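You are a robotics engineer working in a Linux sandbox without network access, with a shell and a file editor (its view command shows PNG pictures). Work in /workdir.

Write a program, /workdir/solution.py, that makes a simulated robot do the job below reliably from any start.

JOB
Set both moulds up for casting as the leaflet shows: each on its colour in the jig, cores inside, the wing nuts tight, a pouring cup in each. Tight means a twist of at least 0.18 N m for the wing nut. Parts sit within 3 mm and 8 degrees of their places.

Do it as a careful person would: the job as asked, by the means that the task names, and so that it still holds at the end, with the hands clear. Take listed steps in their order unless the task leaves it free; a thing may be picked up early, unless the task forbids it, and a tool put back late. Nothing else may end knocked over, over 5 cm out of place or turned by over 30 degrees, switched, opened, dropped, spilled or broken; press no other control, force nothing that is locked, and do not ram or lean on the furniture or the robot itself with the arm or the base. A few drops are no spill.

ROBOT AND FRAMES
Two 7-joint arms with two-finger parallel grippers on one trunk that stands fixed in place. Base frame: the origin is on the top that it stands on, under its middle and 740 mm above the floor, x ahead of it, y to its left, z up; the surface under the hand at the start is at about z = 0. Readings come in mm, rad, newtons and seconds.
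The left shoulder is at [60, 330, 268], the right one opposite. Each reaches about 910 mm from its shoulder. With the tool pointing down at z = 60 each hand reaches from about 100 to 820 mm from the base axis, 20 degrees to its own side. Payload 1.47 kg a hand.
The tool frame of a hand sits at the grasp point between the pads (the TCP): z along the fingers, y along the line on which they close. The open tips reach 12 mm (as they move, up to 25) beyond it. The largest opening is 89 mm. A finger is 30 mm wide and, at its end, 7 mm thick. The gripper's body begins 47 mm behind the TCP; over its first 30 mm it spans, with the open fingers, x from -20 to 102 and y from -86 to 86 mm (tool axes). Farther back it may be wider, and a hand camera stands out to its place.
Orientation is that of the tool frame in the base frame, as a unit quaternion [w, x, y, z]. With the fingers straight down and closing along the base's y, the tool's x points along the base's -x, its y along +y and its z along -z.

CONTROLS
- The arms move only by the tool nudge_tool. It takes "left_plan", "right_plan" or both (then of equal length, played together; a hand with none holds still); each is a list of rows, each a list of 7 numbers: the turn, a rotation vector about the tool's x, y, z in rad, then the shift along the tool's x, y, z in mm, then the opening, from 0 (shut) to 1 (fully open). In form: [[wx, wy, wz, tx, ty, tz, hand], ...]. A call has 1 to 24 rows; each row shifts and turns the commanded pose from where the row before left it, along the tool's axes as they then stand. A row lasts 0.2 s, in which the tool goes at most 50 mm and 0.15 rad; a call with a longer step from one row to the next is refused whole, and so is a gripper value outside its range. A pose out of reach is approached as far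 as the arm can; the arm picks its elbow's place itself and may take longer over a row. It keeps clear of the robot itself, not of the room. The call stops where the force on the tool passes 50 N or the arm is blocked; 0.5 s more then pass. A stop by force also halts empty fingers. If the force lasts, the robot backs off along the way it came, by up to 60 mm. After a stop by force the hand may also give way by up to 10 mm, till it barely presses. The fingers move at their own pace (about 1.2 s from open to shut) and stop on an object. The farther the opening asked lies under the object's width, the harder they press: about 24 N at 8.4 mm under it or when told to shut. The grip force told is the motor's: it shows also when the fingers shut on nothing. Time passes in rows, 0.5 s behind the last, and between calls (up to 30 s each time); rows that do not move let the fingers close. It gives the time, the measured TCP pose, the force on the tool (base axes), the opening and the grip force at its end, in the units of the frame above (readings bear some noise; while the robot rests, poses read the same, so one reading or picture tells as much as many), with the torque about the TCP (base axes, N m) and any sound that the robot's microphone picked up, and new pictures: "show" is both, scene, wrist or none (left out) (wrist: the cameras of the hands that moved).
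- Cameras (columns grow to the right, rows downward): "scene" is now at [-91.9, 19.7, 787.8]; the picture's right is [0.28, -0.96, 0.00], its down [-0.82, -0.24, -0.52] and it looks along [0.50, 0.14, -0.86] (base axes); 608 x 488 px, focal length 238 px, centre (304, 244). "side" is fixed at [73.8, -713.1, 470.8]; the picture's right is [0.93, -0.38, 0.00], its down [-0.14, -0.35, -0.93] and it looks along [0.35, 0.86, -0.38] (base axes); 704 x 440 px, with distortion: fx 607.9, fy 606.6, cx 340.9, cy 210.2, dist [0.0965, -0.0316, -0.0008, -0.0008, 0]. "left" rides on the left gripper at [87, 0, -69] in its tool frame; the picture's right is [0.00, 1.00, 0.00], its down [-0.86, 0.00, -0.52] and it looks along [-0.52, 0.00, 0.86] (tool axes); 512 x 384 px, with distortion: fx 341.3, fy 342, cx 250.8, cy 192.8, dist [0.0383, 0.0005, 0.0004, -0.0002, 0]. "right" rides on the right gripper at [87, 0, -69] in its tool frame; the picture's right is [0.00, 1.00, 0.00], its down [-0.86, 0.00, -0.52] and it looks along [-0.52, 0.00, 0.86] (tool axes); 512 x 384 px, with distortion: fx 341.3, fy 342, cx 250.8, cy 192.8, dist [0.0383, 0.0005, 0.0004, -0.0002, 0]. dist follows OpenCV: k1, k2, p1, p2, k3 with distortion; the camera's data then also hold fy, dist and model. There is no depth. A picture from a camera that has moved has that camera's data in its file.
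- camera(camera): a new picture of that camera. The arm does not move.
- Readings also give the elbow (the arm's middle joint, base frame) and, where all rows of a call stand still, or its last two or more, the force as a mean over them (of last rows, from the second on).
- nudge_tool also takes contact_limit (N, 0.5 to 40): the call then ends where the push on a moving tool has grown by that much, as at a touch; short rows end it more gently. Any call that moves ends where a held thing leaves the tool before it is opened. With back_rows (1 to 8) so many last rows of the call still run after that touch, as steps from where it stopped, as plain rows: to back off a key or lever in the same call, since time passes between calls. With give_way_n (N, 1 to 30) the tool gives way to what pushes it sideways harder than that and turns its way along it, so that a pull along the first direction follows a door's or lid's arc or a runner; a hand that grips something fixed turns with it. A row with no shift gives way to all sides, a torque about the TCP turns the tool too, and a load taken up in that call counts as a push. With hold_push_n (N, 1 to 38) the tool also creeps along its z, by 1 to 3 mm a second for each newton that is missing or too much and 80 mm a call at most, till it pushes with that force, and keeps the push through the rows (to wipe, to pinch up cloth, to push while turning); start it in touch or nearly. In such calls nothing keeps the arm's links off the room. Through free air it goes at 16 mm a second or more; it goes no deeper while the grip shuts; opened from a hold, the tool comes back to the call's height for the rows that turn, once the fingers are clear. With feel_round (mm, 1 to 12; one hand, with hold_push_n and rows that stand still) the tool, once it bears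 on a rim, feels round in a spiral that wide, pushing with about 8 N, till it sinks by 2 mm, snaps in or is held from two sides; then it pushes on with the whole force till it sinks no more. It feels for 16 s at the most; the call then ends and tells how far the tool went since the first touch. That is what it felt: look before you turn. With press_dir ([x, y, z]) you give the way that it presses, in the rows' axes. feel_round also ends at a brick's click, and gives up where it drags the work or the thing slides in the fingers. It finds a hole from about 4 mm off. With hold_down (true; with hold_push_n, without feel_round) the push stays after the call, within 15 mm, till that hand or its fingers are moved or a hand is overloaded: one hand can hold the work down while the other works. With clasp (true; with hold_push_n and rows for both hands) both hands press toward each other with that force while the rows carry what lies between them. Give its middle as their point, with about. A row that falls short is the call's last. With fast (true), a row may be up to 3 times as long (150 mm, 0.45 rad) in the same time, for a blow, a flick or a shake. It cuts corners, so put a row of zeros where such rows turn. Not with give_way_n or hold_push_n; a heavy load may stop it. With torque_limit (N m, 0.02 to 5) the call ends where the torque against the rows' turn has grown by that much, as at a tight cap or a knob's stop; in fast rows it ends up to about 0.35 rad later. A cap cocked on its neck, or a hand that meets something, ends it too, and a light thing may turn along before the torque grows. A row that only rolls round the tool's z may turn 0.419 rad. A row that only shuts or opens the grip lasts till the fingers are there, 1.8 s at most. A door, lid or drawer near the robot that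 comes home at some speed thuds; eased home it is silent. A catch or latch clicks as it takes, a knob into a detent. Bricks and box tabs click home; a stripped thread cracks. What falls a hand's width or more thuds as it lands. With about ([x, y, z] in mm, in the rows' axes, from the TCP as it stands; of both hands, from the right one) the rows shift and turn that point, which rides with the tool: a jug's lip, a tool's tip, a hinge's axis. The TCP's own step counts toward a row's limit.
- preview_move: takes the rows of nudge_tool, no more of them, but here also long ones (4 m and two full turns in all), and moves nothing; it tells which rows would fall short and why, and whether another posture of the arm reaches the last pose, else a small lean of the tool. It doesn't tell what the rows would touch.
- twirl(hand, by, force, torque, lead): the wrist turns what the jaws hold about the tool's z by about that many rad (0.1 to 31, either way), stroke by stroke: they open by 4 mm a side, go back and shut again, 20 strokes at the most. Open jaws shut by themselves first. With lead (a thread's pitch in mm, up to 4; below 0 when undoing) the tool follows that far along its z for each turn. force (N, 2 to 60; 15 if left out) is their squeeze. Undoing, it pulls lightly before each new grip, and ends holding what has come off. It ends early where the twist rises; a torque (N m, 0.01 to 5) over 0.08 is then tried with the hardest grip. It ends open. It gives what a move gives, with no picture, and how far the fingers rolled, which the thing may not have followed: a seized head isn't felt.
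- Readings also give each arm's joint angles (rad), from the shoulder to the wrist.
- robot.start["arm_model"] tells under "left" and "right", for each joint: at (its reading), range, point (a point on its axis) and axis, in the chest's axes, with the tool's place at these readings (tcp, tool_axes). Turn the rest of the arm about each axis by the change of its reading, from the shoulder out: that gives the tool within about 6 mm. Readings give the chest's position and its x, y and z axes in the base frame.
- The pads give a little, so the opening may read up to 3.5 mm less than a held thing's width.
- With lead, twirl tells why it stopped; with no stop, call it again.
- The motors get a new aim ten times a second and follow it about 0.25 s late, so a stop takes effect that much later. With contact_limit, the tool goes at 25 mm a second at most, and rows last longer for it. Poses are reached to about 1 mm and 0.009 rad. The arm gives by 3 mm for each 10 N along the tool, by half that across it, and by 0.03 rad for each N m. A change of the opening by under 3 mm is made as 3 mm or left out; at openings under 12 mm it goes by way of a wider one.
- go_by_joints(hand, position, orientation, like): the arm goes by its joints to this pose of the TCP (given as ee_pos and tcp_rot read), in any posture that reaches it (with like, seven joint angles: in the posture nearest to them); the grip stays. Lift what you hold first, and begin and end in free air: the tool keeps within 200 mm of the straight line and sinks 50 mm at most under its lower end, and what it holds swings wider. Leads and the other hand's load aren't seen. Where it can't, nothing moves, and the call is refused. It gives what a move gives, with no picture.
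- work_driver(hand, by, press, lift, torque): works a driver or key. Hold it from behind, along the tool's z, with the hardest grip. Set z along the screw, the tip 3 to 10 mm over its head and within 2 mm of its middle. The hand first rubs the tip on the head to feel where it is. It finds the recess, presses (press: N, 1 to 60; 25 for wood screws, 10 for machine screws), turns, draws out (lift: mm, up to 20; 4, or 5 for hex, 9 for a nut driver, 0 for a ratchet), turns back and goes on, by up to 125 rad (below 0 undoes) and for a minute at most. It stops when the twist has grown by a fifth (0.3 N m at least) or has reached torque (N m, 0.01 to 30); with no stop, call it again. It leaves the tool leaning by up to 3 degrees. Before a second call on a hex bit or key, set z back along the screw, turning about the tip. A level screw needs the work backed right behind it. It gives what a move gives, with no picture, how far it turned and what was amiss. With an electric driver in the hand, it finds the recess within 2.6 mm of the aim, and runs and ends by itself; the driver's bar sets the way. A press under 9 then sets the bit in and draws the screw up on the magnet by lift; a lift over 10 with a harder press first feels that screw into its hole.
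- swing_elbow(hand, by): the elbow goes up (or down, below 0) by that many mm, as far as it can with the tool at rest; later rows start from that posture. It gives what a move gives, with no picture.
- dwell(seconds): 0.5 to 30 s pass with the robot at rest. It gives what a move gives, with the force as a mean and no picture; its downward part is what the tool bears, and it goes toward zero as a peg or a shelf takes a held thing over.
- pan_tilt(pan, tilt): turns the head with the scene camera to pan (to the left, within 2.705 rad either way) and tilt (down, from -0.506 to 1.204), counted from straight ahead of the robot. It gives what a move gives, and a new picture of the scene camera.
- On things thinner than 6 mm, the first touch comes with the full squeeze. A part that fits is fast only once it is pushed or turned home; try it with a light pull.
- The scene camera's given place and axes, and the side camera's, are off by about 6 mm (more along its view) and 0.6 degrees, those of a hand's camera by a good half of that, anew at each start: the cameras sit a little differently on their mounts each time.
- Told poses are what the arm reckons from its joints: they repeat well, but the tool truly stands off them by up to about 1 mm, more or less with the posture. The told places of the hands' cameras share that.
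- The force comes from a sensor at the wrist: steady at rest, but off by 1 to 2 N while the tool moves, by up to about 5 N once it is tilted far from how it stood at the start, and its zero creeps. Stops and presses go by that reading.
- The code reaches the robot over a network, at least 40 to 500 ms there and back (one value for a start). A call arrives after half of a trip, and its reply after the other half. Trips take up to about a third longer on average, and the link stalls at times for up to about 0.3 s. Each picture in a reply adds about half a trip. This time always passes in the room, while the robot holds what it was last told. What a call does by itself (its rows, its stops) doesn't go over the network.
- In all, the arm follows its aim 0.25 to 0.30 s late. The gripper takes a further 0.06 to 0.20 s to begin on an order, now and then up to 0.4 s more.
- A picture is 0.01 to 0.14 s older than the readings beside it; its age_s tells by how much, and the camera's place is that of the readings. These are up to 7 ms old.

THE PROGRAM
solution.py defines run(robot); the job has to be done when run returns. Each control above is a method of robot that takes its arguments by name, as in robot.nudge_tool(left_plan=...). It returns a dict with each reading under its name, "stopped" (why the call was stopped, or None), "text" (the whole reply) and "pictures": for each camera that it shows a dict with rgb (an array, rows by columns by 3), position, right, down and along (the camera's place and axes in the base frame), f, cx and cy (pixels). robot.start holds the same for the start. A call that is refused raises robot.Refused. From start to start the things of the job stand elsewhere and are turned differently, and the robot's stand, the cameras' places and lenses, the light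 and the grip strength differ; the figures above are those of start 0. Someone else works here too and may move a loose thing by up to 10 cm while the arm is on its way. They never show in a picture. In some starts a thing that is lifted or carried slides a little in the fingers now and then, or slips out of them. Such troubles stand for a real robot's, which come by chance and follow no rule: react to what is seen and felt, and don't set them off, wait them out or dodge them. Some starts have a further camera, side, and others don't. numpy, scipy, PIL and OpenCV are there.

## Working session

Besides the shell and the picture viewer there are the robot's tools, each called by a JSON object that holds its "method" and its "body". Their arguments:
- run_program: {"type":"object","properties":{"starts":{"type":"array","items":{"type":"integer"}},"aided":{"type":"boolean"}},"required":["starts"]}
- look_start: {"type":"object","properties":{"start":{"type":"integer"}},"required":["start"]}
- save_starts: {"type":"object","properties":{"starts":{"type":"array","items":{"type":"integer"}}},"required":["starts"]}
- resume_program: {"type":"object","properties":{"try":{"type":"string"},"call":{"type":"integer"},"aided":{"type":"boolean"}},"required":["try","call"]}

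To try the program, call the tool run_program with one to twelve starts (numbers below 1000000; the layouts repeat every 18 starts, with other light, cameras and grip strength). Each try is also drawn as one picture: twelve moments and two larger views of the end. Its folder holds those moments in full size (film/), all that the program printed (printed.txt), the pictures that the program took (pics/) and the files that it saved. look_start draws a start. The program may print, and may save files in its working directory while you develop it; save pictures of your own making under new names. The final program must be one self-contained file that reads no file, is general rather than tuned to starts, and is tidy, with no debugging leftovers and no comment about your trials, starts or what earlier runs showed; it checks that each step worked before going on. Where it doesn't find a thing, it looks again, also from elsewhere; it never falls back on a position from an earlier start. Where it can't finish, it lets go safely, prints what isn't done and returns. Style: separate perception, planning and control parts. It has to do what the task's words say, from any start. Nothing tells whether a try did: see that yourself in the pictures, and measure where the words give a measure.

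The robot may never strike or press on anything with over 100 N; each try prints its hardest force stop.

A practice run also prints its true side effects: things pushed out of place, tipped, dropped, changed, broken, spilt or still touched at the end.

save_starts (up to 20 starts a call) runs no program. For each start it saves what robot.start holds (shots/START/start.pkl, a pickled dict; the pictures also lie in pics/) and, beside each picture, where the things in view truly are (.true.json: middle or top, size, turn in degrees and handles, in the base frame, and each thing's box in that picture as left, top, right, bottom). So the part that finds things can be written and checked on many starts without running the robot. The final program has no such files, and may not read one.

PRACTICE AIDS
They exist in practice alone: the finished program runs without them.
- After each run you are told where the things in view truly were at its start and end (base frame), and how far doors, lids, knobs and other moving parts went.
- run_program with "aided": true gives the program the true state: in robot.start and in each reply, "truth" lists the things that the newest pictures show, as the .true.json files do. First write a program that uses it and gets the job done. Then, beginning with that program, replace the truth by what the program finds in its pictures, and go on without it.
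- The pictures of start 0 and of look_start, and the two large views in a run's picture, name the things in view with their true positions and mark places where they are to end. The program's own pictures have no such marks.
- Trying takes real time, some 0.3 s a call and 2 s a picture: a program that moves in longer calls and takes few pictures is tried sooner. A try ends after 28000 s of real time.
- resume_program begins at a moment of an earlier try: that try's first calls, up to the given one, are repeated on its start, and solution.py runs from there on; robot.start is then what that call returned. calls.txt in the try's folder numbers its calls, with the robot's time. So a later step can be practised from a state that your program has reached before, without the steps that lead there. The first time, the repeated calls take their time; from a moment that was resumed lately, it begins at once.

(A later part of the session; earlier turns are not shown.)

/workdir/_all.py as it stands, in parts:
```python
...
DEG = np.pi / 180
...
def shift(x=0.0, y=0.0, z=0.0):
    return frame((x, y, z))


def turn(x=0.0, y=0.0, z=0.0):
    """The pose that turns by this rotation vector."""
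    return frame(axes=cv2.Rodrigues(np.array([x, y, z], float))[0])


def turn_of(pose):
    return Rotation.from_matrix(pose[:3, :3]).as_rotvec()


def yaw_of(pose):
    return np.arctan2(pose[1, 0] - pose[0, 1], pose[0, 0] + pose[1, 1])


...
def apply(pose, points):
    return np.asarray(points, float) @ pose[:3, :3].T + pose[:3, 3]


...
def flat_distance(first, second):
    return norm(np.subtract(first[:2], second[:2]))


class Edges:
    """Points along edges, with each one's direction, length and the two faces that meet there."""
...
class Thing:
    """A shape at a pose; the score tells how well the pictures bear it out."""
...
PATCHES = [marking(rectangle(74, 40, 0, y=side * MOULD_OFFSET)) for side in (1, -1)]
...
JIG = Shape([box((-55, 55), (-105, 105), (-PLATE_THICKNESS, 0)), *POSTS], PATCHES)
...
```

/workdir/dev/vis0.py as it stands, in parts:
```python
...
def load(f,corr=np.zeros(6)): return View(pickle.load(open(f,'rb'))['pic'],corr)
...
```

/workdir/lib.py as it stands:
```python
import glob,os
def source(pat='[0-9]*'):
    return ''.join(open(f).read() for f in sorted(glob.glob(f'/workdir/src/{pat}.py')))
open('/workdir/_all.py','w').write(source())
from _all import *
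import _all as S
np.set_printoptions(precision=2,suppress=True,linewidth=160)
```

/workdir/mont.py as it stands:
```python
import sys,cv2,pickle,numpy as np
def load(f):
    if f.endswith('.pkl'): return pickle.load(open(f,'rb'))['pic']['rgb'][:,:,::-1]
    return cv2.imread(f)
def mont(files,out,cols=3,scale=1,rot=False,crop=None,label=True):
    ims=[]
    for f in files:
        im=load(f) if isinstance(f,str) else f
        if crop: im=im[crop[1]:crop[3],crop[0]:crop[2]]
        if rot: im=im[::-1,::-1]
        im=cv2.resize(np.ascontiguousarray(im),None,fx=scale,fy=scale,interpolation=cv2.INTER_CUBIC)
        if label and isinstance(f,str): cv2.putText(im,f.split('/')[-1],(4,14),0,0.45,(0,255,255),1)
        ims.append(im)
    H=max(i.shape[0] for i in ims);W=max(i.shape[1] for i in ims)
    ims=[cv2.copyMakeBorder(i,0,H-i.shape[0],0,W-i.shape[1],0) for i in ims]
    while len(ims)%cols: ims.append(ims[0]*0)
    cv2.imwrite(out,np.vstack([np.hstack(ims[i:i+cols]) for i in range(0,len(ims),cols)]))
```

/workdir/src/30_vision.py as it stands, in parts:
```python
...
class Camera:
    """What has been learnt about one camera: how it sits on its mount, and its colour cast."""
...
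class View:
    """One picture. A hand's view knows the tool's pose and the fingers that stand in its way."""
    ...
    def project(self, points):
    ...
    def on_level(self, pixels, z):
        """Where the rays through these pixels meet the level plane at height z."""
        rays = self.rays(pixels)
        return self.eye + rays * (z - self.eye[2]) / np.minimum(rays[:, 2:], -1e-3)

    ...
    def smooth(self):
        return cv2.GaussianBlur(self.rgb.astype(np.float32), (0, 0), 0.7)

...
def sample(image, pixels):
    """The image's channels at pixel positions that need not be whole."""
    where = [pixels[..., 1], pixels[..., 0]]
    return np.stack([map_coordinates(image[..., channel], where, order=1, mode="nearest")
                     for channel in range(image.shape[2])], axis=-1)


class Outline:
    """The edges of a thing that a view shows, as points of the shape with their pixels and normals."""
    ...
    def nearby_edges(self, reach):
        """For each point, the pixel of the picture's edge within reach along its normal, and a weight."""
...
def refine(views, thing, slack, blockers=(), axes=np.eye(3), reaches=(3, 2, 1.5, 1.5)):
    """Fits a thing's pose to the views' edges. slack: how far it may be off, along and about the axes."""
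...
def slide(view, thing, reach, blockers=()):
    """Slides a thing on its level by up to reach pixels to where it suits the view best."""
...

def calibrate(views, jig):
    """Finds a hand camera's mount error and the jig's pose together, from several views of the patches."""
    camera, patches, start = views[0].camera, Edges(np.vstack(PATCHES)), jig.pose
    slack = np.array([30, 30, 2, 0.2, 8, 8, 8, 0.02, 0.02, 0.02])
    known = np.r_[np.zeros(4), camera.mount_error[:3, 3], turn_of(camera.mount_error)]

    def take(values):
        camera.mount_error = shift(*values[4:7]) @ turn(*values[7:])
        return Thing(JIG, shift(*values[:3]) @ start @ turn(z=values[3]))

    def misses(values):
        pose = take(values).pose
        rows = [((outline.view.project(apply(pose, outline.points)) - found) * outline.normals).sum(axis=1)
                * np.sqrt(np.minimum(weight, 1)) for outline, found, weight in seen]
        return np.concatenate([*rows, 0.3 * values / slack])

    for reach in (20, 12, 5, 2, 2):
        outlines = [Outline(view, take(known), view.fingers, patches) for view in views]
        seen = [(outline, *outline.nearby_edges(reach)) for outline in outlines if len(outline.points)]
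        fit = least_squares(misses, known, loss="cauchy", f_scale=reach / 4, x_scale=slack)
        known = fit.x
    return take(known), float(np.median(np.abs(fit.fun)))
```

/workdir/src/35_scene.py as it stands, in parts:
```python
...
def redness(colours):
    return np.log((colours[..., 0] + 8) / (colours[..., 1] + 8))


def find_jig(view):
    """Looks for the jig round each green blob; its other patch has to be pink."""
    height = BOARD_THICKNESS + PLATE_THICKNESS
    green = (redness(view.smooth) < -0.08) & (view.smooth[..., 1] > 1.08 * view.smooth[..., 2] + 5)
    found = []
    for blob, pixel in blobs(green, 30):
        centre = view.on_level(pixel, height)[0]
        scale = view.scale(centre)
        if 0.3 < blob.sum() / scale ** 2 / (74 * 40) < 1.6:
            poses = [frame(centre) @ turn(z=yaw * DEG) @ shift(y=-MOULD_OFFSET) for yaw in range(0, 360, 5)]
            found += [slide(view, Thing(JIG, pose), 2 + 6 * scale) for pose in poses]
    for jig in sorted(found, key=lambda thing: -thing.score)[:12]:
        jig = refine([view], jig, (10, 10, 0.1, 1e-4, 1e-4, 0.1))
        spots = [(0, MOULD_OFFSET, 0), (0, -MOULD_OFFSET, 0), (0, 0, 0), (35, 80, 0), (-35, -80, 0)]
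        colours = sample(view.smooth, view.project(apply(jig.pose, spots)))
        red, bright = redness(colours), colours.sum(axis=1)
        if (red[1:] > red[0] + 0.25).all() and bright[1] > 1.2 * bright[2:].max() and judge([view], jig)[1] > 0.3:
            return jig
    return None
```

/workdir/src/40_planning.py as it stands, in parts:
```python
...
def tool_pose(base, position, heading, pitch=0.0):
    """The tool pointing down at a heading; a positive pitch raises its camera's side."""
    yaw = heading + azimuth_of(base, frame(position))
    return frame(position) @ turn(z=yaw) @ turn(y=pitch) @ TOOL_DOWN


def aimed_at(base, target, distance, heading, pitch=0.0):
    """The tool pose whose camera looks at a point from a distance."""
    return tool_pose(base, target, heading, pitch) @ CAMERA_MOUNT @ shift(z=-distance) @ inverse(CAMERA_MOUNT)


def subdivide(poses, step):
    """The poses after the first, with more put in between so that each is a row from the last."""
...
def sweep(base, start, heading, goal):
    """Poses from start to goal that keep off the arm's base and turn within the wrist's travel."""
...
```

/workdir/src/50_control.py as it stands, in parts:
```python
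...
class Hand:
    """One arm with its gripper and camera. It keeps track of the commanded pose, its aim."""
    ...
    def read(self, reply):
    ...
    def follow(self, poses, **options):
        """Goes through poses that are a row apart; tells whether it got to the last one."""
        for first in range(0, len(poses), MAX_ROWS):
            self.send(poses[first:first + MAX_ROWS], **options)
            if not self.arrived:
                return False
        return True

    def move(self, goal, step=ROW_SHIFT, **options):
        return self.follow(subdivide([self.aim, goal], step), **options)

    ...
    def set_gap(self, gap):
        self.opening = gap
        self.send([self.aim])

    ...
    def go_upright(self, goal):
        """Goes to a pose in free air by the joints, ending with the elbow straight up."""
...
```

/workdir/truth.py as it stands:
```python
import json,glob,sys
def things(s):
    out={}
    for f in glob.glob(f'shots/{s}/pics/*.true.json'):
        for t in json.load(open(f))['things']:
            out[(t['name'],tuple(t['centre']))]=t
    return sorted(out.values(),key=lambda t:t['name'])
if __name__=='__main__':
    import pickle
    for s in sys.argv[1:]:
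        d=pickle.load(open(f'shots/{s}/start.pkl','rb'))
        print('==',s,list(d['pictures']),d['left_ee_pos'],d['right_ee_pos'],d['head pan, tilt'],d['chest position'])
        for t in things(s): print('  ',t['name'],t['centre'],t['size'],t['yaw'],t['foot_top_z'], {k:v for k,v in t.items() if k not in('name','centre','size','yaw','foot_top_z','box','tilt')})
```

View /workdir/start0/pics/000_scene.png

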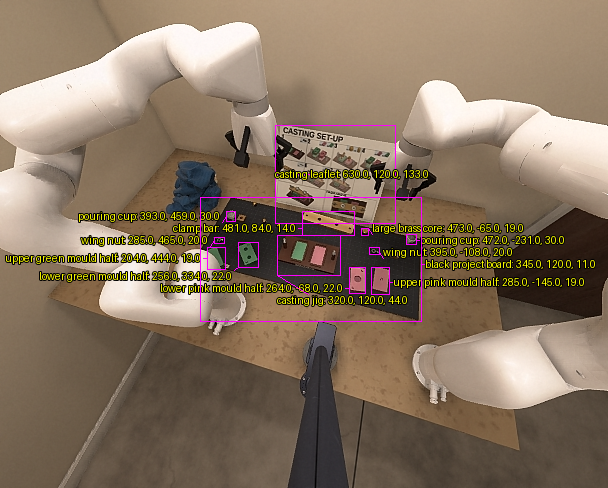

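```bash
cd /workdir && python truth.py 0 1 11 | cut -c1-220; ls runs; ls runs/003_start0 runs/003_start0/pics | head -60; python - <<'E'
import pickle
d=pickle.load(open('shots/0/start.pkl','rb'))
print(d.keys())
import pprint
pprint.pprint(d['arm_model'],width=200)
E
```

```text
== 0 ['scene', 'right', 'left', 'side'] [376.1, 269.8, 352.0] [451.9, -99.8, 271.7] [0.283, 1.028] [0.0, -0.1, 268.0]
   black project board [345.0, 120.0, 11.0] [800.0, 320.0, 21.0] -90.0 [0.0, 21.0] {}
   casting jig [320.0, 120.0, 44.0] [210.0, 110.0, 71.0] -90.0 [9.0, 80.0] {}
   casting leaflet [630.0, 120.0, 133.0] [420.0, 193.0, 265.0] -90.0 [0.0, 265.0] {}
   clamp bar [481.0, 84.0, 14.0] [208.0, 46.0, 10.0] 85.0 [9.0, 19.0] {}
   large brass core [473.0, -65.0, 19.0] [24.0, 24.0, 19.0] -32.0 [9.0, 28.0] {}
   lower green mould half [256.0, 334.0, 22.0] [48.0, 84.0, 25.0] -48.0 [9.0, 34.0] {}
   lower pink mould half [264.0, -68.0, 22.0] [48.0, 84.0, 25.0] -82.0 [9.0, 34.0] {}
   pouring cup [393.0, 459.0, 30.0] [32.0, 32.0, 41.0] -25.0 [9.0, 50.0] {}
   pouring cup [472.0, -231.0, 30.0] [32.0, 32.0, 41.0] 106.0 [9.0, 50.0] {}
   small brass core [415.0, 330.0, 19.0] [14.0, 14.0, 19.0] -169.0 [9.0, 28.0] {}
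   small brass core [488.0, 400.0, 19.0] [14.0, 14.0, 19.0] -24.0 [9.0, 28.0] {}
   upper green mould half [204.0, 444.0, 19.0] [48.0, 84.0, 20.0] 134.0 [9.0, 29.0] {}
   upper pink mould half [285.0, -145.0, 19.0] [48.0, 84.0, 20.0] -90.0 [9.0, 29.0] {}
   wing nut [285.0, 465.0, 20.0] [38.0, 18.0, 21.0] -90.0 [9.0, 30.0] {}
   wing nut [395.0, -108.0, 20.0] [38.0, 18.0, 21.0] 66.0 [9.0, 30.0] {}
== 1 ['scene', 'right', 'left', 'side'] [383.2, 77.7, 341.8] [471.0, -430.2, 261.6] [-0.079, 1.119] [0.1, -0.0, 268.0]
   black project board [295.0, -30.0, 11.0] [800.0, 320.0, 21.0] -90.0 [0.0, 21.0] {}
   casting jig [270.0, -30.0, 44.0] [210.0, 110.0, 71.0] -90.0 [9.0, 80.0] {}
   casting leaflet [580.0, -30.0, 133.0] [420.0, 193.0, 265.0] -90.0 [0.0, 265.0] {}
   clamp bar [395.0, -30.0, 14.0] [208.0, 46.0, 10.0] -90.0 [9.0, 19.0] {}
   large brass core [420.0, -361.0, 19.0] [24.0, 24.0, 19.0] -147.0 [9.0, 28.0] {}
   lower green mould half [154.0, 183.0, 22.0] [48.0, 84.0, 25.0] -1.0 [9.0, 34.0] {}
   lower pink mould half [235.0, -205.0, 22.0] [48.0, 84.0, 25.0] -90.0 [9.0, 34.0] {}
   pouring cup [278.0, 391.0, 12.0] [32.0, 32.0, 41.0] 167.0 [-16.0, 40.0] {}
   pouring cup [329.0, -265.0, 30.0] [32.0, 32.0, 41.0] -36.0 [9.0, 50.0] {}
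   small brass core [347.0, 253.0, 19.0] [14.0, 14.0, 19.0] -172.0 [9.0, 28.0] {}
   small brass core [472.0, 38.0, 7.0] [14.0, 14.0, 19.0] 93.0 [-3.0, 17.0] {}
   upper green mould half [216.0, 307.0, 19.0] [48.0, 84.0, 20.0] 86.0 [9.0, 29.0] {}
   upper pink mould half [227.0, -287.0, 19.0] [48.0, 84.0, 20.0] 61.0 [9.0, 29.0] {}
   wing nut [144.0, 266.0, 20.0] [38.0, 18.0, 21.0] 68.0 [9.0, 30.0] {}
   wing nut [203.0, -448.0, 7.0] [38.0, 18.0, 21.0] -35.0 [-6.0, 21.0] {}
== 11 ['scene', 'right', 'left', 'side'] [445.2, 125.2, 278.0] [391.2, -246.3, 327.7] [-0.077, 1.07] [0.1, -0.0, 267.8]
   black project board [345.0, -80.0, 11.0] [800.0, 320.0, 21.0] -90.0 [0.0, 21.0] {}
002_start1
003_start0
004_start0
004_start16
005_start0
006_start0
007_start11
008_start0
runs/003_start0:
bar.pkl
calls.txt
core_1.pkl
cup_1.pkl
cup_top.pkl
film
film.png
jig1.pkl
jig2.pkl
jigtop.pkl
leaf0.pkl
leaf1.pkl
leaf2.pkl
leaf3.pkl
leaf4.pkl
leaf5.pkl
lg_top.pkl
lp_1.pkl
lp_top.pkl
pics
printed.txt
score.pkl
solution.py
ug_top.pkl
up_top.pkl
wn_1.pkl
wn_top.pkl

runs/003_start0/pics:
000_left.json
000_left.png
000_right.json
000_right.png
000_scene.json
000_scene.png
000_side.json
000_side.png
003_right.json
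003_right.png
005_right.json
005_right.png
008_right.json
008_right.png
010_right.json
010_right.png
012_right.json
012_right.png
014_right.json
014_right.png
017_right.json
017_right.png
019_right.json
019_right.png
021_right.json
021_right.png
024_right.json
024_right.png
026_right.json
026_right.png
dict_keys(['stopped', 'text', 'time', 'left_ee_pos', 'left_tcp_rot', 'left_ft_force', 'left_wrist_torque', 'left_finger_gap', 'left_grip_force', 'left_joint angles', 'left_elbow', 'right_ee_pos', 'right_tcp_rot', 'right_ft_force', 'right_wrist_torque', 'right_finger_gap', 'right_grip_force', 'right_joint angles', 'right_elbow', 'chest position', 'chest axes', 'head pan, tilt', 'pictures', 'arm_model'])
{'left': {'at': [1.24808, -0.77021, -0.67928, 2.14309, -0.45571, 1.63764, -2.44905],
          'axis': [[0.0, 0.0, -1.0], [0.9484, 0.3172, 0.0], [0.2209, -0.6603, -0.7178], [0.5949, 0.6744, -0.4374], [-0.7693, 0.6353, -0.0667], [0.6367, 0.7711, 0.0019], [-0.0011, -0.0016, 1.0]],
          'point': [[60.0, 330.0, 0.0], [60.0, 330.0, 0.0], [-4.7, 523.5, 210.3], [35.9, 506.1, 238.8], [317.4, 317.7, 331.1], [317.4, 317.7, 331.1], [376.1, 269.4, 234.1]],
          'range': [[-3.05433, 3.05433], [-2.02458, 2.05949], [-3.05433, 3.05433], [-0.05236, 3.15905], [-3.05433, 3.05433], [-1.65806, 3.10669], [-3.05433, 3.05433]],
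          'slides': [False, False, False, False, False, False, False],
          'tcp': [376.3, 269.7, 84.3],
          'tool_axes': [[-1.0, -0.0024, -0.0011], [-0.0024, 1.0, 0.0016], [0.0011, 0.0016, -1.0]]},
 'right': {'at': [0.53582, -0.07575, -0.00524, 1.99997, 0.00035, 1.21702, -2.61101],
           'axis': [[0.0, 0.0, 1.0], [-0.5106, 0.8598, 0.0], [-0.0651, -0.0386, 0.9971], [-0.5061, 0.8624, 0.0004], [0.8091, 0.475, -0.3461], [-0.5061, 0.8625, 0.0006], [0.0, 0.0007, -1.0]],
           'point': [[60.0, -330.0, 0.0], [60.0, -330.0, 0.0], [40.9, -341.3, 292.2], [86.1, -314.8, 296.2], [386.3, -138.6, 250.3], [386.3, -138.6, 250.3], [451.9, -100.1, 153.4]],
           'range': [[-3.05433, 3.05433], [-2.02458, 2.05949], [-3.05433, 3.05433], [-0.05236, 3.15905], [-3.05433, 3.05433], [-1.65806, 3.10669], [-3.05433, 3.05433]],
           'slides': [False, False, False, False, False, False, False],
           'tcp': [451.9, -100.0, 3.6],
           'tool_axes': [[-1.0, -0.0001, 0.0], [-0.0001, 1.0, 0.0007], [0.0, 0.0007, -1.0]]}}Traceback (most recent call last):
  File "/workdir/truth.py", line 13, in <module>
    for t in things(s): print('  ',t['name'],t['centre'],t['size'],t['yaw'],t['foot_top_z'], {k:v for k,v in t.items() if k not in('name','centre','size','yaw','foot_top_z','box','tilt')})
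                                                         ~^^^^^^^^
KeyError: 'size'
```

```bash
cd /workdir && python - <<'E'
import re
s=open('src/30_vision.py').read()
i=s.index('def calibrate(')
s=s[:i]+'''def calibrate(views, jig):
    """Finds a hand camera's mount error and the jig's pose together, from several views of the patches."""
    camera, patches, start = views[0].camera, Edges(np.vstack(PATCHES)), jig.pose
    slack = np.array([30, 30, 1.5, 0.2, 3.5, 3.5, 5, 0.006, 0.006, 0.006])
    known = np.r_[np.zeros(4), camera.mount_error[:3, 3], turn_of(camera.mount_error)]

    def take(values):
        camera.mount_error = shift(*values[4:7]) @ turn(*values[7:])
        return Thing(JIG, shift(*values[:3]) @ start @ turn(z=values[3]))

    def misses(values):
        pose = take(values).pose
        return np.concatenate([((outline.view.project(apply(pose, outline.points)) - found) * outline.normals).sum(1)
                               for outline, found, _ in seen])

    for reach in (20, 12, 8, 5, 3, 2, 2):
        outlines = [Outline(view, take(known), view.fingers, patches) for view in views]
        seen = [(outline, *outline.nearby_edges(reach)) for outline in outlines if len(outline.points)]
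        weight = np.minimum(np.concatenate([weight for _, _, weight in seen]), 1)
        for spread in (reach / 2, reach / 4):
            trust = np.sqrt(weight / (1 + (misses(known) / spread) ** 2))
            known = least_squares(lambda values: np.r_[trust * misses(values), 1.5 * values / slack],
                                  known, x_scale=slack, max_nfev=3).x
    return take(known), float(np.median(np.abs(misses(known))))
'''
open('src/30_vision.py','w').write(s)
E
cat > t_jig.py <<'E'
from lib import *
import pickle,time
for run in ('004_start0','004_start16'):
  for h in ('right','left'):
    for ks in (range(12),(1,3,4,10,11),(1,2,4),(0,2,4,5,7,9,10)):
        c=Camera(); V=[View(pickle.load(open(f'runs/{run}/{h}_c{k}.pkl','rb'))['pic'],c,88.8) for k in ks]; t=time.time()
        j=next(j for j in map(find_jig,V) if j); j,e=calibrate(V,j)
        print(run,h,j.pose[:3,3],round(yaw_of(j.pose)/DEG,2),c.mount_error[:3,3],turn_of(c.mount_error)/DEG,round(e,3),round(time.time()-t,1))
E
python t_jig.py; cat dev/base0.py | head -70
```

```text
004_start0 right [320.31 120.24  23.9 ] 0.03 [2.64 2.31 3.2 ] [-0.02  0.06  0.1 ] 0.179 0.8
004_start0 right [320.34 120.22  23.94] -0.25 [3.25 2.64 2.91] [ 0.07 -0.15  0.31] 0.139 0.5
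004_start0 right [320.31 120.23  23.22] 0.16 [2.59 2.12 3.55] [ 0.02  0.09 -0.02] 0.138 0.4
004_start0 right [320.26 120.31  23.62] -0.03 [2.72 2.39 3.25] [0.02 0.02 0.15] 0.113 0.6
004_start0 left [320.29 119.86  23.  ] 0.04 [ 2.37 -0.02  1.06] [-0.29  0.13 -0.27] 0.147 0.8
004_start0 left [320.17 119.82  22.98] -0.18 [3.22 0.61 0.97] [-0.11 -0.1  -0.11] 0.117 0.7
004_start0 left [320.16 119.81  22.99] -0.17 [2.85 0.51 0.97] [-0.15  0.01 -0.05] 0.128 0.5
004_start0 left [320.24 119.85  22.98] 0.17 [2.19 0.04 1.21] [-0.26  0.2  -0.39] 0.155 0.6
004_start16 right [320.67 119.78  23.71] -0.07 [3.64 1.26 0.95] [-0.05  0.25 -0.23] 0.131 0.8
004_start16 right [320.69 119.77  23.73] -0.19 [3.91 1.37 0.83] [-0.03  0.17 -0.14] 0.108 0.5
004_start16 right [320.68 119.77  22.91] -0.33 [4.12 0.71 1.51] [-0.1   0.1  -0.02] 0.087 0.4
004_start16 right [320.71 119.79  23.78] -0.11 [3.46 1.22 0.84] [-0.07  0.3  -0.18] 0.13 0.5
004_start16 left [319.82 120.97  23.04] -0.19 [-0.15 -2.4   8.09] [-0.54 -0.04  0.22] 0.159 4.9
import numpy as np, cv2, pickle, time
from scipy.spatial.transform import Rotation as Rot
DOWN=np.array([[-1.,0,0],[0,1,0],[0,0,-1]])
def Rz(a): return Rot.from_rotvec([0,0,a]).as_matrix()
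def Ry(a): return Rot.from_rotvec([0,a,0]).as_matrix()
def Rx(a): return Rot.from_rotvec([a,0,0]).as_matrix()
def q2R(q): return Rot.from_quat([q[1],q[2],q[3],q[0]]).as_matrix()
def R2q(R):
    q=Rot.from_matrix(R).as_quat(); return [float(q[3]),float(q[0]),float(q[1]),float(q[2])]
rad=np.radians
class Bot:
    def __init__(s,robot):
        s.r=robot; s.last=robot.start; s.open={'left':1.,'right':1.}; s.n=0; s.log=[]
    def pose(s,h): return np.array(s.last[h+'_ee_pos'],float),q2R(s.last[h+'_tcp_rot'])
    def rows(s,p0,R0,p1,R1,op,step=45,turn=0.14):
        rv=Rot.from_matrix(R0.T@R1).as_rotvec()
        n=max(1,int(np.ceil(max(np.linalg.norm(p1-p0)/step,np.linalg.norm(rv)/turn))))
        out=[];R=R0
        for i in range(n):
            out.append([float(x) for x in list(rv/n)+list(R.T@(p1-p0)/n)+[op]])
            R=R@Rot.from_rotvec(rv/n).as_matrix()
        return out
    def go(s,h,p,R=None,op=None,step=45,**kw):
        p0,R0=s.pose(h)
        if R is None: R=R0
        if op is not None: s.open[h]=op
        rows=s.rows(p0,R0,np.array(p,float),R,s.open[h],step)
        for i in range(0,len(rows),24):
            s.last=s.r.nudge_tool(**{h+'_plan':rows[i:i+24]},**kw)
            if s.last['stopped']: print('STOP',s.last['stopped']); break
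        p1,R1=s.pose(h)
        print(h,'go',np.round(p,1),'err',np.round(p1-p,1),np.round(Rot.from_matrix(R.T@R1).as_rotvec(),3),'F',s.last[h+'_ft_force'],'gap',s.last[h+'_finger_gap'],'q',s.last[h+'_joint angles'])
        return s.last
    def pic(s,c,name):
        r=s.r.camera(camera=c); p=r['pictures'][c]
        pickle.dump(dict(pic=p,state={k:v for k,v in r.items() if k!='pictures'}),open(f'{name}.pkl','wb'))
        return p
    def look(s,h,target,dist,yaw=0,pitch=0,name=None):
        """camera axis on the target from dist; pitch>0 tilts the tool forward"""
        R=Rz(rad(yaw))@Ry(-rad(pitch))@DOWN
        along=R@np.array([-0.5183,0,0.8552])
        p=np.array(target)-dist*along-R@np.array([87,0,-69.])
        s.go(h,p,R)
        return s.pic(h,name or f'p{s.n}')Traceback (most recent call last):
  File "/workdir/t_jig.py", line 7, in <module>
    j=next(j for j in map(find_jig,V) if j); j,e=calibrate(V,j)
StopIteration
```

```bash
cd /workdir && rm -f m1.png && python - <<'E'
from lib import *
import pickle
from mont import mont
ims=[]
for k in (1,3,10):
    v=View(pickle.load(open(f'runs/004_start16/left_c{k}.pkl','rb'))['pic'],Camera(),88.8)
    green = (redness(v.smooth) < -0.08) & (v.smooth[..., 1] > 1.08 * v.smooth[..., 2] + 5)
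    print(sample(v.smooth,v.project([[320,156,23],[320,84,23],[320,120,23],[400,120,9]])))
    ims+=[v.rgb[...,::-1],np.dstack([green*255]*3).astype(np.uint8)]
mont(ims,'m1.png',cols=6,scale=0.5)
E
```

```text
[[102.31 151.5  107.61]
 [209.75 134.29 136.33]
 [ 64.3   37.4   23.99]
 [ 51.18  51.27  48.46]]
[[ 99.26 141.48 101.76]
 [184.45 119.26 120.01]
 [ 85.55  64.35  53.6 ]
 [ 80.94  78.16  75.67]]
[[117.47 169.02 123.8 ]
 [222.27 147.38 149.19]
 [104.23  76.44  65.77]
 [ 35.97  34.67  31.95]]
```

View /workdir/m1.png

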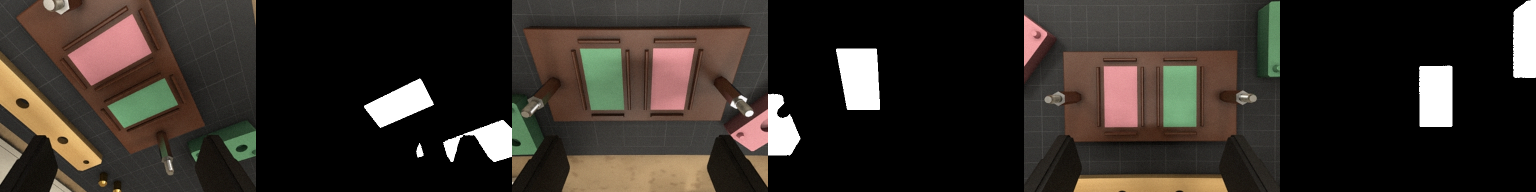

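```bash
cd /workdir && python - <<'E'
s=open('src/35_scene.py').read()
s=s.replace("jig = refine([view], jig, (10, 10, 0.1, 1e-4, 1e-4, 0.1))","jig = refine([view], jig, (10, 10, 4, 1e-4, 1e-4, 0.1), reaches=(6, 3, 2, 1.5))")
s=s.replace("            return jig\n","            return Thing(JIG, at(jig.pose, view.on_level(view.project(jig.pose[:3, 3]), height)[0]))\n")
open('src/35_scene.py','w').write(s)
E
python t_jig.py | tail -4
cat > dev/survey0.py <<'E'


CALIBRATION_VIEWS = (  # x and y in the jig, distance, heading and pitch in degrees
    (0, 0, 290, 180, 25), (35, 0, 200, 180, 0), (-35, 0, 200, 125, 0), (0, 30, 230, 75, 0),
    (0, -30, 200, 180, 15), (0, 30, 195, 235, 0), (20, -20, 240, 285, 0))

def travel(hand, goal, height):
    start = at(hand.aim, np.r_[hand.aim[:2, 3], max(height, hand.aim[2, 3])])
    end = at(goal, np.r_[goal[:2, 3], max(height, goal[2, 3])])
    poses = subdivide([hand.aim, *sweep(hand.base, start, hand.heading(), end), goal], ROW_SHIFT)
    ok = hand.follow(poses)
    LOG(hand.side, 'travel', goal[:3, 3].round(), ok, hand.stopped, hand.joints.round(2))
    return ok

def park(hand):
    position = np.r_[hand.base + 300 * np.array([np.cos(50 * DEG), hand.outward * np.sin(50 * DEG)]), 340]
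    goal = tool_pose(hand.base, position, np.pi)
    hand.move(at(hand.aim, np.r_[hand.aim[:2, 3], max(340, hand.aim[2, 3])]))
    LOG(hand.side, 'park', hand.go_upright(goal), hand.joints.round(2))

def run(robot):
    import pickle
    hands = [Hand(robot, side) for side in ('left', 'right')]
    for hand in hands:
        park(hand)
    scene = robot.camera(camera='scene')
    jig = find_jig(View(scene['pictures']['scene'], Camera()))
    data = dict(scene=scene['pictures']['scene'], jig=jig.pose, truth=[scene.get('truth')])
    for hand in hands:
        pics = []
        def look():
            view = hand.look()
            pics.append(hand.last['pictures'][hand.side]); data['truth'].append(hand.last.get('truth'))
            return view
        views = []
        for x, y, distance, heading, pitch in CALIBRATION_VIEWS:
            travel(hand, aimed_at(hand.base, apply(jig.pose, (x, y, 0)), distance, heading * DEG, pitch * DEG), 0)
            views.append(look())
            if len(views) == 1:
                jig = slide(views[0], jig, 40)
        own, miss = calibrate(views, jig)
        LOG(hand.side, own.pose[:3, 3].round(2), round(yaw_of(own.pose) / DEG, 2), hand.camera.mount_error[:3, 3].round(2), (turn_of(hand.camera.mount_error) / DEG).round(2), miss)
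        for x, y in ((130, 100), (130, 270), (130, 440), (-70, 440), (-70, 270), (-70, 100)):
            target = apply(own.pose, (x, hand.outward * y, -14))
            radius = flat_distance(target, hand.base)
            pitch = np.interp(radius, (150, 400), (0, 28)) * DEG
            travel(hand, aimed_at(hand.base, target, 340, np.pi, pitch), 0)
            look()
        data[hand.side] = dict(pics=pics, jig=own.pose, mount=hand.camera.mount_error, miss=miss)
        park(hand)
    pickle.dump(data, open('survey.pkl', 'wb'))
E
cat > dev/log.py <<'E'


def LOG(*words):
    with open('log.txt', 'a') as file, np.printoptions(precision=2, suppress=True, linewidth=200):
        print(*words, file=file)

_read = Hand.read
def _keep(self, reply):
    self.last = reply
    return _read(self, reply)
Hand.read = _keep
E
cat > build.py <<'E'
import sys,glob
src=''.join(open(f).read() for f in sorted(glob.glob('/workdir/src/[0-9]*.py')))
for name in sys.argv[1:]: src+=open(f'/workdir/dev/{name}.py').read()
open('/workdir/solution.py','w').write(src)
compile(src,'solution.py','exec')
E
python build.py log survey0
```

```text
004_start16 left [319.82 120.97  23.03] -0.19 [-0.15 -2.4   8.09] [-0.54 -0.04  0.22] 0.159 0.9
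004_start16 left [319.84 120.98  23.08] 0.02 [-0.46 -2.05  7.8 ] [-0.45  0.07  0.02] 0.111 0.7
004_start16 left [319.84 120.95  23.7 ] 0.01 [-0.45 -1.6   7.19] [-0.42  0.06  0.04] 0.088 0.6
004_start16 left [319.84 120.93  22.99] -0.16 [-0.17 -2.38  8.16] [-0.53 -0.03  0.18] 0.191 0.6
```

{"method": "run_program", "body": {"starts": [1,12], "aided": true}}

```text
start 1: the program ran to its end; ended at 131 s after 62 calls; force stops 0; side effects: none; picture: runs/009_start1/film.png
truly, at the start (base frame, mm): lower green mould half middle [154.0, 183.0, 22.0], turned -1.0 degrees; upper green mould half middle [216.0, 307.0, 19.0], turned 86.0 degrees; small brass core middle [347.0, 253.0, 19.0], turned -172.0 degrees; small brass core middle [472.0, 38.0, 7.0], turned 93.0 degrees; lower pink mould half middle [235.0, -205.0, 22.0], turned -90.0 degrees; upper pink mould half middle [227.0, -287.0, 19.0], turned 61.0 degrees; large brass core middle [420.0, -361.0, 19.0], turned -147.0 degrees; clamp bar middle [395.0, -30.0, 14.0], turned -90.0 degrees; pouring cup middle [278.0, 391.0, 12.0], turned 167.0 degrees; pouring cup middle [329.0, -265.0, 30.0], turned -36.0 degrees; wing nut middle [144.0, 266.0, 20.0], turned 68.0 degrees; wing nut middle [203.0, -448.0, 7.0], turned -35.0 degrees; casting leaflet middle [580.0, -30.0, 133.0], turned -90.0 degrees; casting jig middle [270.0, -30.0, 44.0], turned -90.0 degrees; black project board middle [295.0, -30.0, 11.0], turned -90.0 degrees
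truly, at the end (base frame, mm): lower green mould half middle [154.0, 183.0, 22.0], turned -1.0 degrees; upper green mould half middle [216.0, 307.0, 19.0], turned 86.0 degrees; small brass core middle [347.0, 253.0, 19.0], turned -172.0 degrees; small brass core middle [472.0, 38.0, 7.0], turned 93.0 degrees; lower pink mould half middle [235.0, -205.0, 22.0], turned -90.0 degrees; upper pink mould half middle [227.0, -287.0, 19.0], turned 61.0 degrees; large brass core middle [420.0, -361.0, 19.0], turned -147.0 degrees; clamp bar middle [395.0, -30.0, 14.0], turned -90.0 degrees; pouring cup middle [278.0, 391.0, 12.0], turned 167.0 degrees; pouring cup middle [329.0, -265.0, 30.0], turned -36.0 degrees; wing nut middle [144.0, 266.0, 20.0], turned 68.0 degrees; wing nut middle [203.0, -448.0, 7.0], turned -35.0 degrees; blue t-shirt middle [447.0, 523.0, 44.0], its own corners (two of the hem, then the upper outer ends) [[439.0, 617.0, 3.0], [466.0, 513.0, 2.0], [319.0, 604.0, 12.0], [507.0, 592.0, 1.0]], the middle of its top edge [416.0, 413.0, 5.0], 12% lying open

start 12: the program ran to its end; ended at 129 s after 62 calls; force stops 0; side effects: none; picture: runs/009_start12/film.png
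truly, at the start (base frame, mm): lower green mould half middle [183.0, 465.0, 21.0], turned 90.0 degrees; upper green mould half middle [285.0, 485.0, 19.0], turned -90.0 degrees; small brass core middle [500.0, 308.0, 19.0], turned 8.0 degrees; small brass core middle [489.0, 414.0, 19.0], turned -8.0 degrees; lower pink mould half middle [245.0, 9.0, 22.0], turned -93.0 degrees; upper pink mould half middle [266.0, -80.0, 19.0], turned 69.0 degrees; large brass core middle [326.0, -165.0, 19.0], turned -13.0 degrees; clamp bar middle [445.0, 220.0, 14.0], turned -90.0 degrees; pouring cup middle [464.0, 554.0, 30.0], turned 156.0 degrees; pouring cup middle [447.0, -107.0, 30.0], turned -49.0 degrees; wing nut middle [199.0, 547.0, 20.0], turned -71.0 degrees; wing nut middle [386.0, 56.0, 20.0], turned 104.0 degrees; casting leaflet middle [627.0, 230.0, 133.0], turned -89.0 degrees; casting jig middle [320.0, 220.0, 44.0], turned -90.0 degrees; black project board middle [345.0, 220.0, 11.0], turned -90.0 degrees; blue t-shirt middle [497.0, 773.0, 44.0], its own corners (two of the hem, then the upper outer ends) [[489.0, 867.0, 3.0], [515.0, 763.0, 2.0], [368.0, 854.0, 12.0], [557.0, 842.0, 1.0]], the middle of its top edge [465.0, 663.0, 5.0], 12% lying open
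truly, at the end (base frame, mm): lower green mould half middle [183.0, 465.0, 21.0], turned 90.0 degrees; upper green mould half middle [285.0, 485.0, 19.0], turned -90.0 degrees; small brass core middle [500.0, 308.0, 19.0], turned 8.0 degrees; small brass core middle [489.0, 414.0, 19.0], turned -8.0 degrees; lower pink mould half middle [245.0, 9.0, 22.0], turned -93.0 degrees; upper pink mould half middle [266.0, -80.0, 19.0], turned 69.0 degrees; large brass core middle [326.0, -165.0, 19.0], turned -13.0 degrees; clamp bar middle [445.0, 220.0, 14.0], turned -90.0 degrees; pouring cup middle [464.0, 554.0, 30.0], turned 156.0 degrees; pouring cup middle [447.0, -107.0, 30.0], turned -49.0 degrees; wing nut middle [199.0, 547.0, 20.0], turned -71.0 degrees; wing nut middle [386.0, 56.0, 20.0], turned 104.0 degrees; blue t-shirt middle [497.0, 773.0, 44.0], its own corners (two of the hem, then the upper outer ends) [[489.0, 867.0, 3.0], [515.0, 763.0, 2.0], [368.0, 854.0, 12.0], [557.0, 842.0, 1.0]], the middle of its top edge [465.0, 663.0, 5.0], 12% lying open
```

```bash
cd /workdir && cut -c1-150 runs/009_start1/log.txt; rm -f m1.png; python - <<'E'
import pickle
from mont import mont
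d=pickle.load(open('runs/009_start1/survey.pkl','rb'))
ims=[p['rgb'][::-1,::-1,::-1] for h in ('left','right') for p in d[h]['pics'][7:]]
mont(ims,'m1.png',cols=3,scale=0.8)
print(d['truth'][3][:2] if isinstance(d['truth'][3],list) else d['truth'][3])
E
```

```text
left park True [-0.88 -0.61  0.    2.27  0.    1.48 -0.01]
right park True [-0.87 -0.61 -0.    2.26  0.    1.49 -0.  ]
left travel [268. -47. 311.] True None [ 0.03 -0.76  0.81  2.36  0.78  1.02 -0.58]
left travel [ 360. -116.  194.] True None [-1.18 -0.54  1.96  1.79  0.53  1.18 -0.36]
left travel [ 181. -120.  194.] False None [-0.64 -0.09  1.91  2.11  0.1   1.   -0.82]
left travel [153. -35. 220.] True None [-0.72  0.56  2.18  2.35 -0.49  1.19 -1.1 ]
left travel [ 294. -109.  215.] True None [-0.93  0.14  2.04  2.23 -0.19  0.73  0.14]
left travel [368.  -5. 190.] True None [-1.14  0.02  1.97  2.17 -0.03  0.98  0.8 ]
left travel [374.  40. 228.] True None [-1.34  0.26  2.15  2.18 -0.24  1.11  1.74]
left [268.52 -31.23  23.09] -0.2 [ 0.72 -0.67 -1.07] [ 0.11 -0.04 -0.5 ] 0.11125621562283193
left travel [414.  57. 349.] True None [-1.32  0.82  2.3   2.26 -0.85  1.1   0.62]
left travel [449. 225. 345.] True None [-1.66  0.96  2.36  2.29 -0.86  1.33  0.68]
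left travel [451. 420. 345.] True None [-1.99  1.09  2.33  2.26 -0.98  1.47  0.77]
left travel [348. 492. 304.] True None [-2.19  1.13  2.29  2.23 -0.78  1.76  0.81]
left travel [339. 148. 305.] True None [-1.49  0.81  2.4   2.28 -0.53  1.5   0.53]
left travel [240.  -8. 338.] True None [-1.19  0.73  2.52  2.29 -0.52  1.22  0.44]
left park True [-0.9  -0.6   0.02  2.26  0.01  1.49 -0.02]
right travel [285.  -4. 311.] True None [ 0.04 -0.86  0.7   2.46  0.75  1.04 -0.58]
right travel [366.  53. 194.] True None [-1.04 -0.35  1.82  2.    0.39  1.09 -0.29]
right travel [334. -18. 194.] True None [-0.53 -0.51  1.25  2.27  0.54  1.12  0.32]
right travel [348. -84. 220.] True None [-0.6  -0.74  1.08  2.32  0.68  1.3   0.95]
right travel [300. -13. 215.] True None [ 0.01 -0.62  0.85  2.53  0.64  0.87 -0.49]
right travel [226.  95. 190.] True None [-0.03  0.    1.23  2.15 -0.    0.98 -0.77]
right travel [172.   2. 228.] True None [ 0.39 -0.56  0.74  2.42  0.41  1.18 -1.84]
right [269.97 -30.32  23.77] 0.1 [ 2.76  0.25 -2.9 ] [ 0.09  0.26 -0.44] 0.11147670032763533
right travel [ 420. -119.  349.] True None [-0.32 -0.75  0.63  2.35  0.64  1.02 -0.49]
right travel [ 458. -295.  345.] True None [-0.6  -0.67  0.52  2.33  0.44  1.07 -0.35]
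right travel [ 438. -485.  347.] True None [-0.87 -0.62  0.38  2.36  0.33  0.96 -0.26]
right travel [ 305. -575.  316.] True None [-1.11 -0.56  0.25  2.31  0.15  1.28 -0.14]
right travel [ 373. -264.  301.] True None [-0.61 -0.7   0.6   2.32  0.37  1.44 -0.38]
right travel [269. -32. 328.] True None [-0.17 -0.86  0.75  2.26  0.65  1.43 -0.58]
right park True [-0.88 -0.6   0.    2.26  0.    1.49 -0.01]
[{'name': 'lower green mould half', 'centre': [154.0, 183.0, 22.0], 'size': [48.0, 84.0, 25.0], 'yaw': -1.0, 'tilt': 0, 'foot_top_z': [9.0, 34.0]}, {'name': 'upper green mould half', 'centre': [216.0, 307.0, 19.0], 'size': [48.0, 84.0, 20.0], 'yaw': 86.0, 'tilt': 0, 'foot_top_z': [9.0, 29.0]}]
```

View /workdir/m1.png

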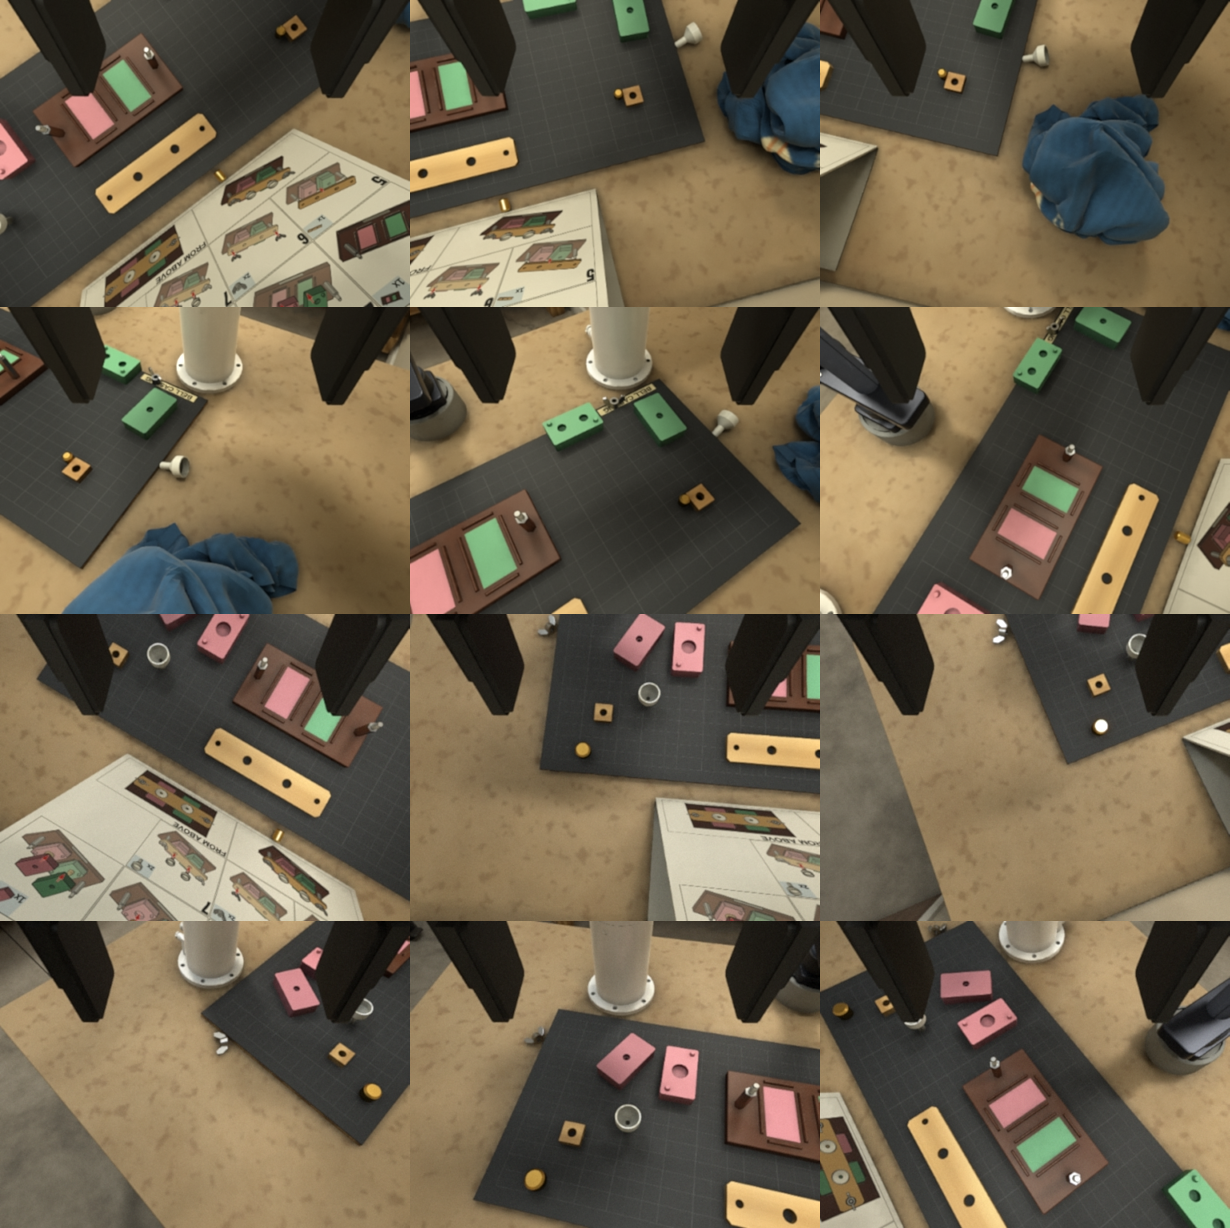

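```bash
cd /workdir && rm -f m1.png; python - <<'E'
from lib import *
import pickle
from mont import mont
ims=[]
for s in (1,12):
    d=pickle.load(open(f'runs/009_start{s}/survey.pkl','rb'))
    v=View(d['scene'],Camera()); j=d['jig'][:3,3]
    ys=np.arange(1100,-900,-3.); xs=np.arange(650,-450,-3.)
    P=np.stack(np.broadcast_arrays(xs[:,None]+j[0],ys[None]+j[1],0.),-1)
    px=v.project(P).astype(np.float32)
    im=cv2.remap(v.rgb[...,::-1].copy(),px[...,0],px[...,1],1)
    for k in range(-800,1100,200): 
        c=int((1100-k)/3); cv2.line(im,(c,0),(c,8),(0,255,255)); cv2.putText(im,str(k),(c-12,20),0,0.35,(0,255,255))
    for k in range(-400,650,200): 
        r=int((650-k)/3); cv2.line(im,(0,r),(8,r),(0,255,255)); cv2.putText(im,str(k),(10,r+4),0,0.35,(0,255,255))
    ims.append(im)
mont(ims,'m1.png',cols=2)
E
```

```text
(no output)
```

View /workdir/m1.png

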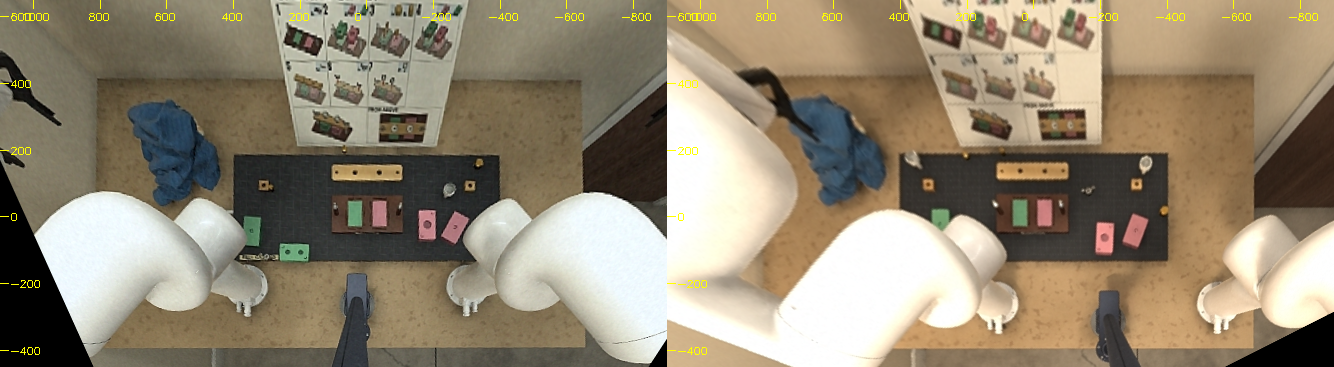

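```bash
cd /workdir && python - <<'E'
s=open('dev/survey0.py').read()
s=s.replace("position = np.r_[hand.base + 300 * np.array([np.cos(50 * DEG), hand.outward * np.sin(50 * DEG)]), 340]","position = (300, hand.outward * max(420, hand.outward * JY[0] + 400), 340)")
s=s.replace("def park(hand):","JY=[0]\ndef park(hand):")
s=s.replace("    for hand in hands:\n        park(hand)\n    scene","    JY[0] = find_jig(View(robot.start['pictures']['scene'], Camera())).pose[1, 3]\n    for hand in hands:\n        hand.set_gap(0)\n        park(hand)\n    scene")
s=s.replace("""(0, 0, 290, 180, 25), (35, 0, 200, 180, 0), (-35, 0, 200, 125, 0), (0, 30, 230, 75, 0),
    (0, -30, 200, 180, 15), (0, 30, 195, 235, 0), (20, -20, 240, 285, 0))""","""(0, 0, 290, 180, 25), (30, 0, 210, 180, 0), (0, 0, 210, 125, 0), (0, 30, 240, 75, 0),
    (0, -30, 210, 180, 15), (0, 30, 210, 235, 0), (20, -20, 250, 285, 0))""")
open('dev/survey0.py','w').write(s)
E
python build.py log survey0
```

```text
(no output)
```

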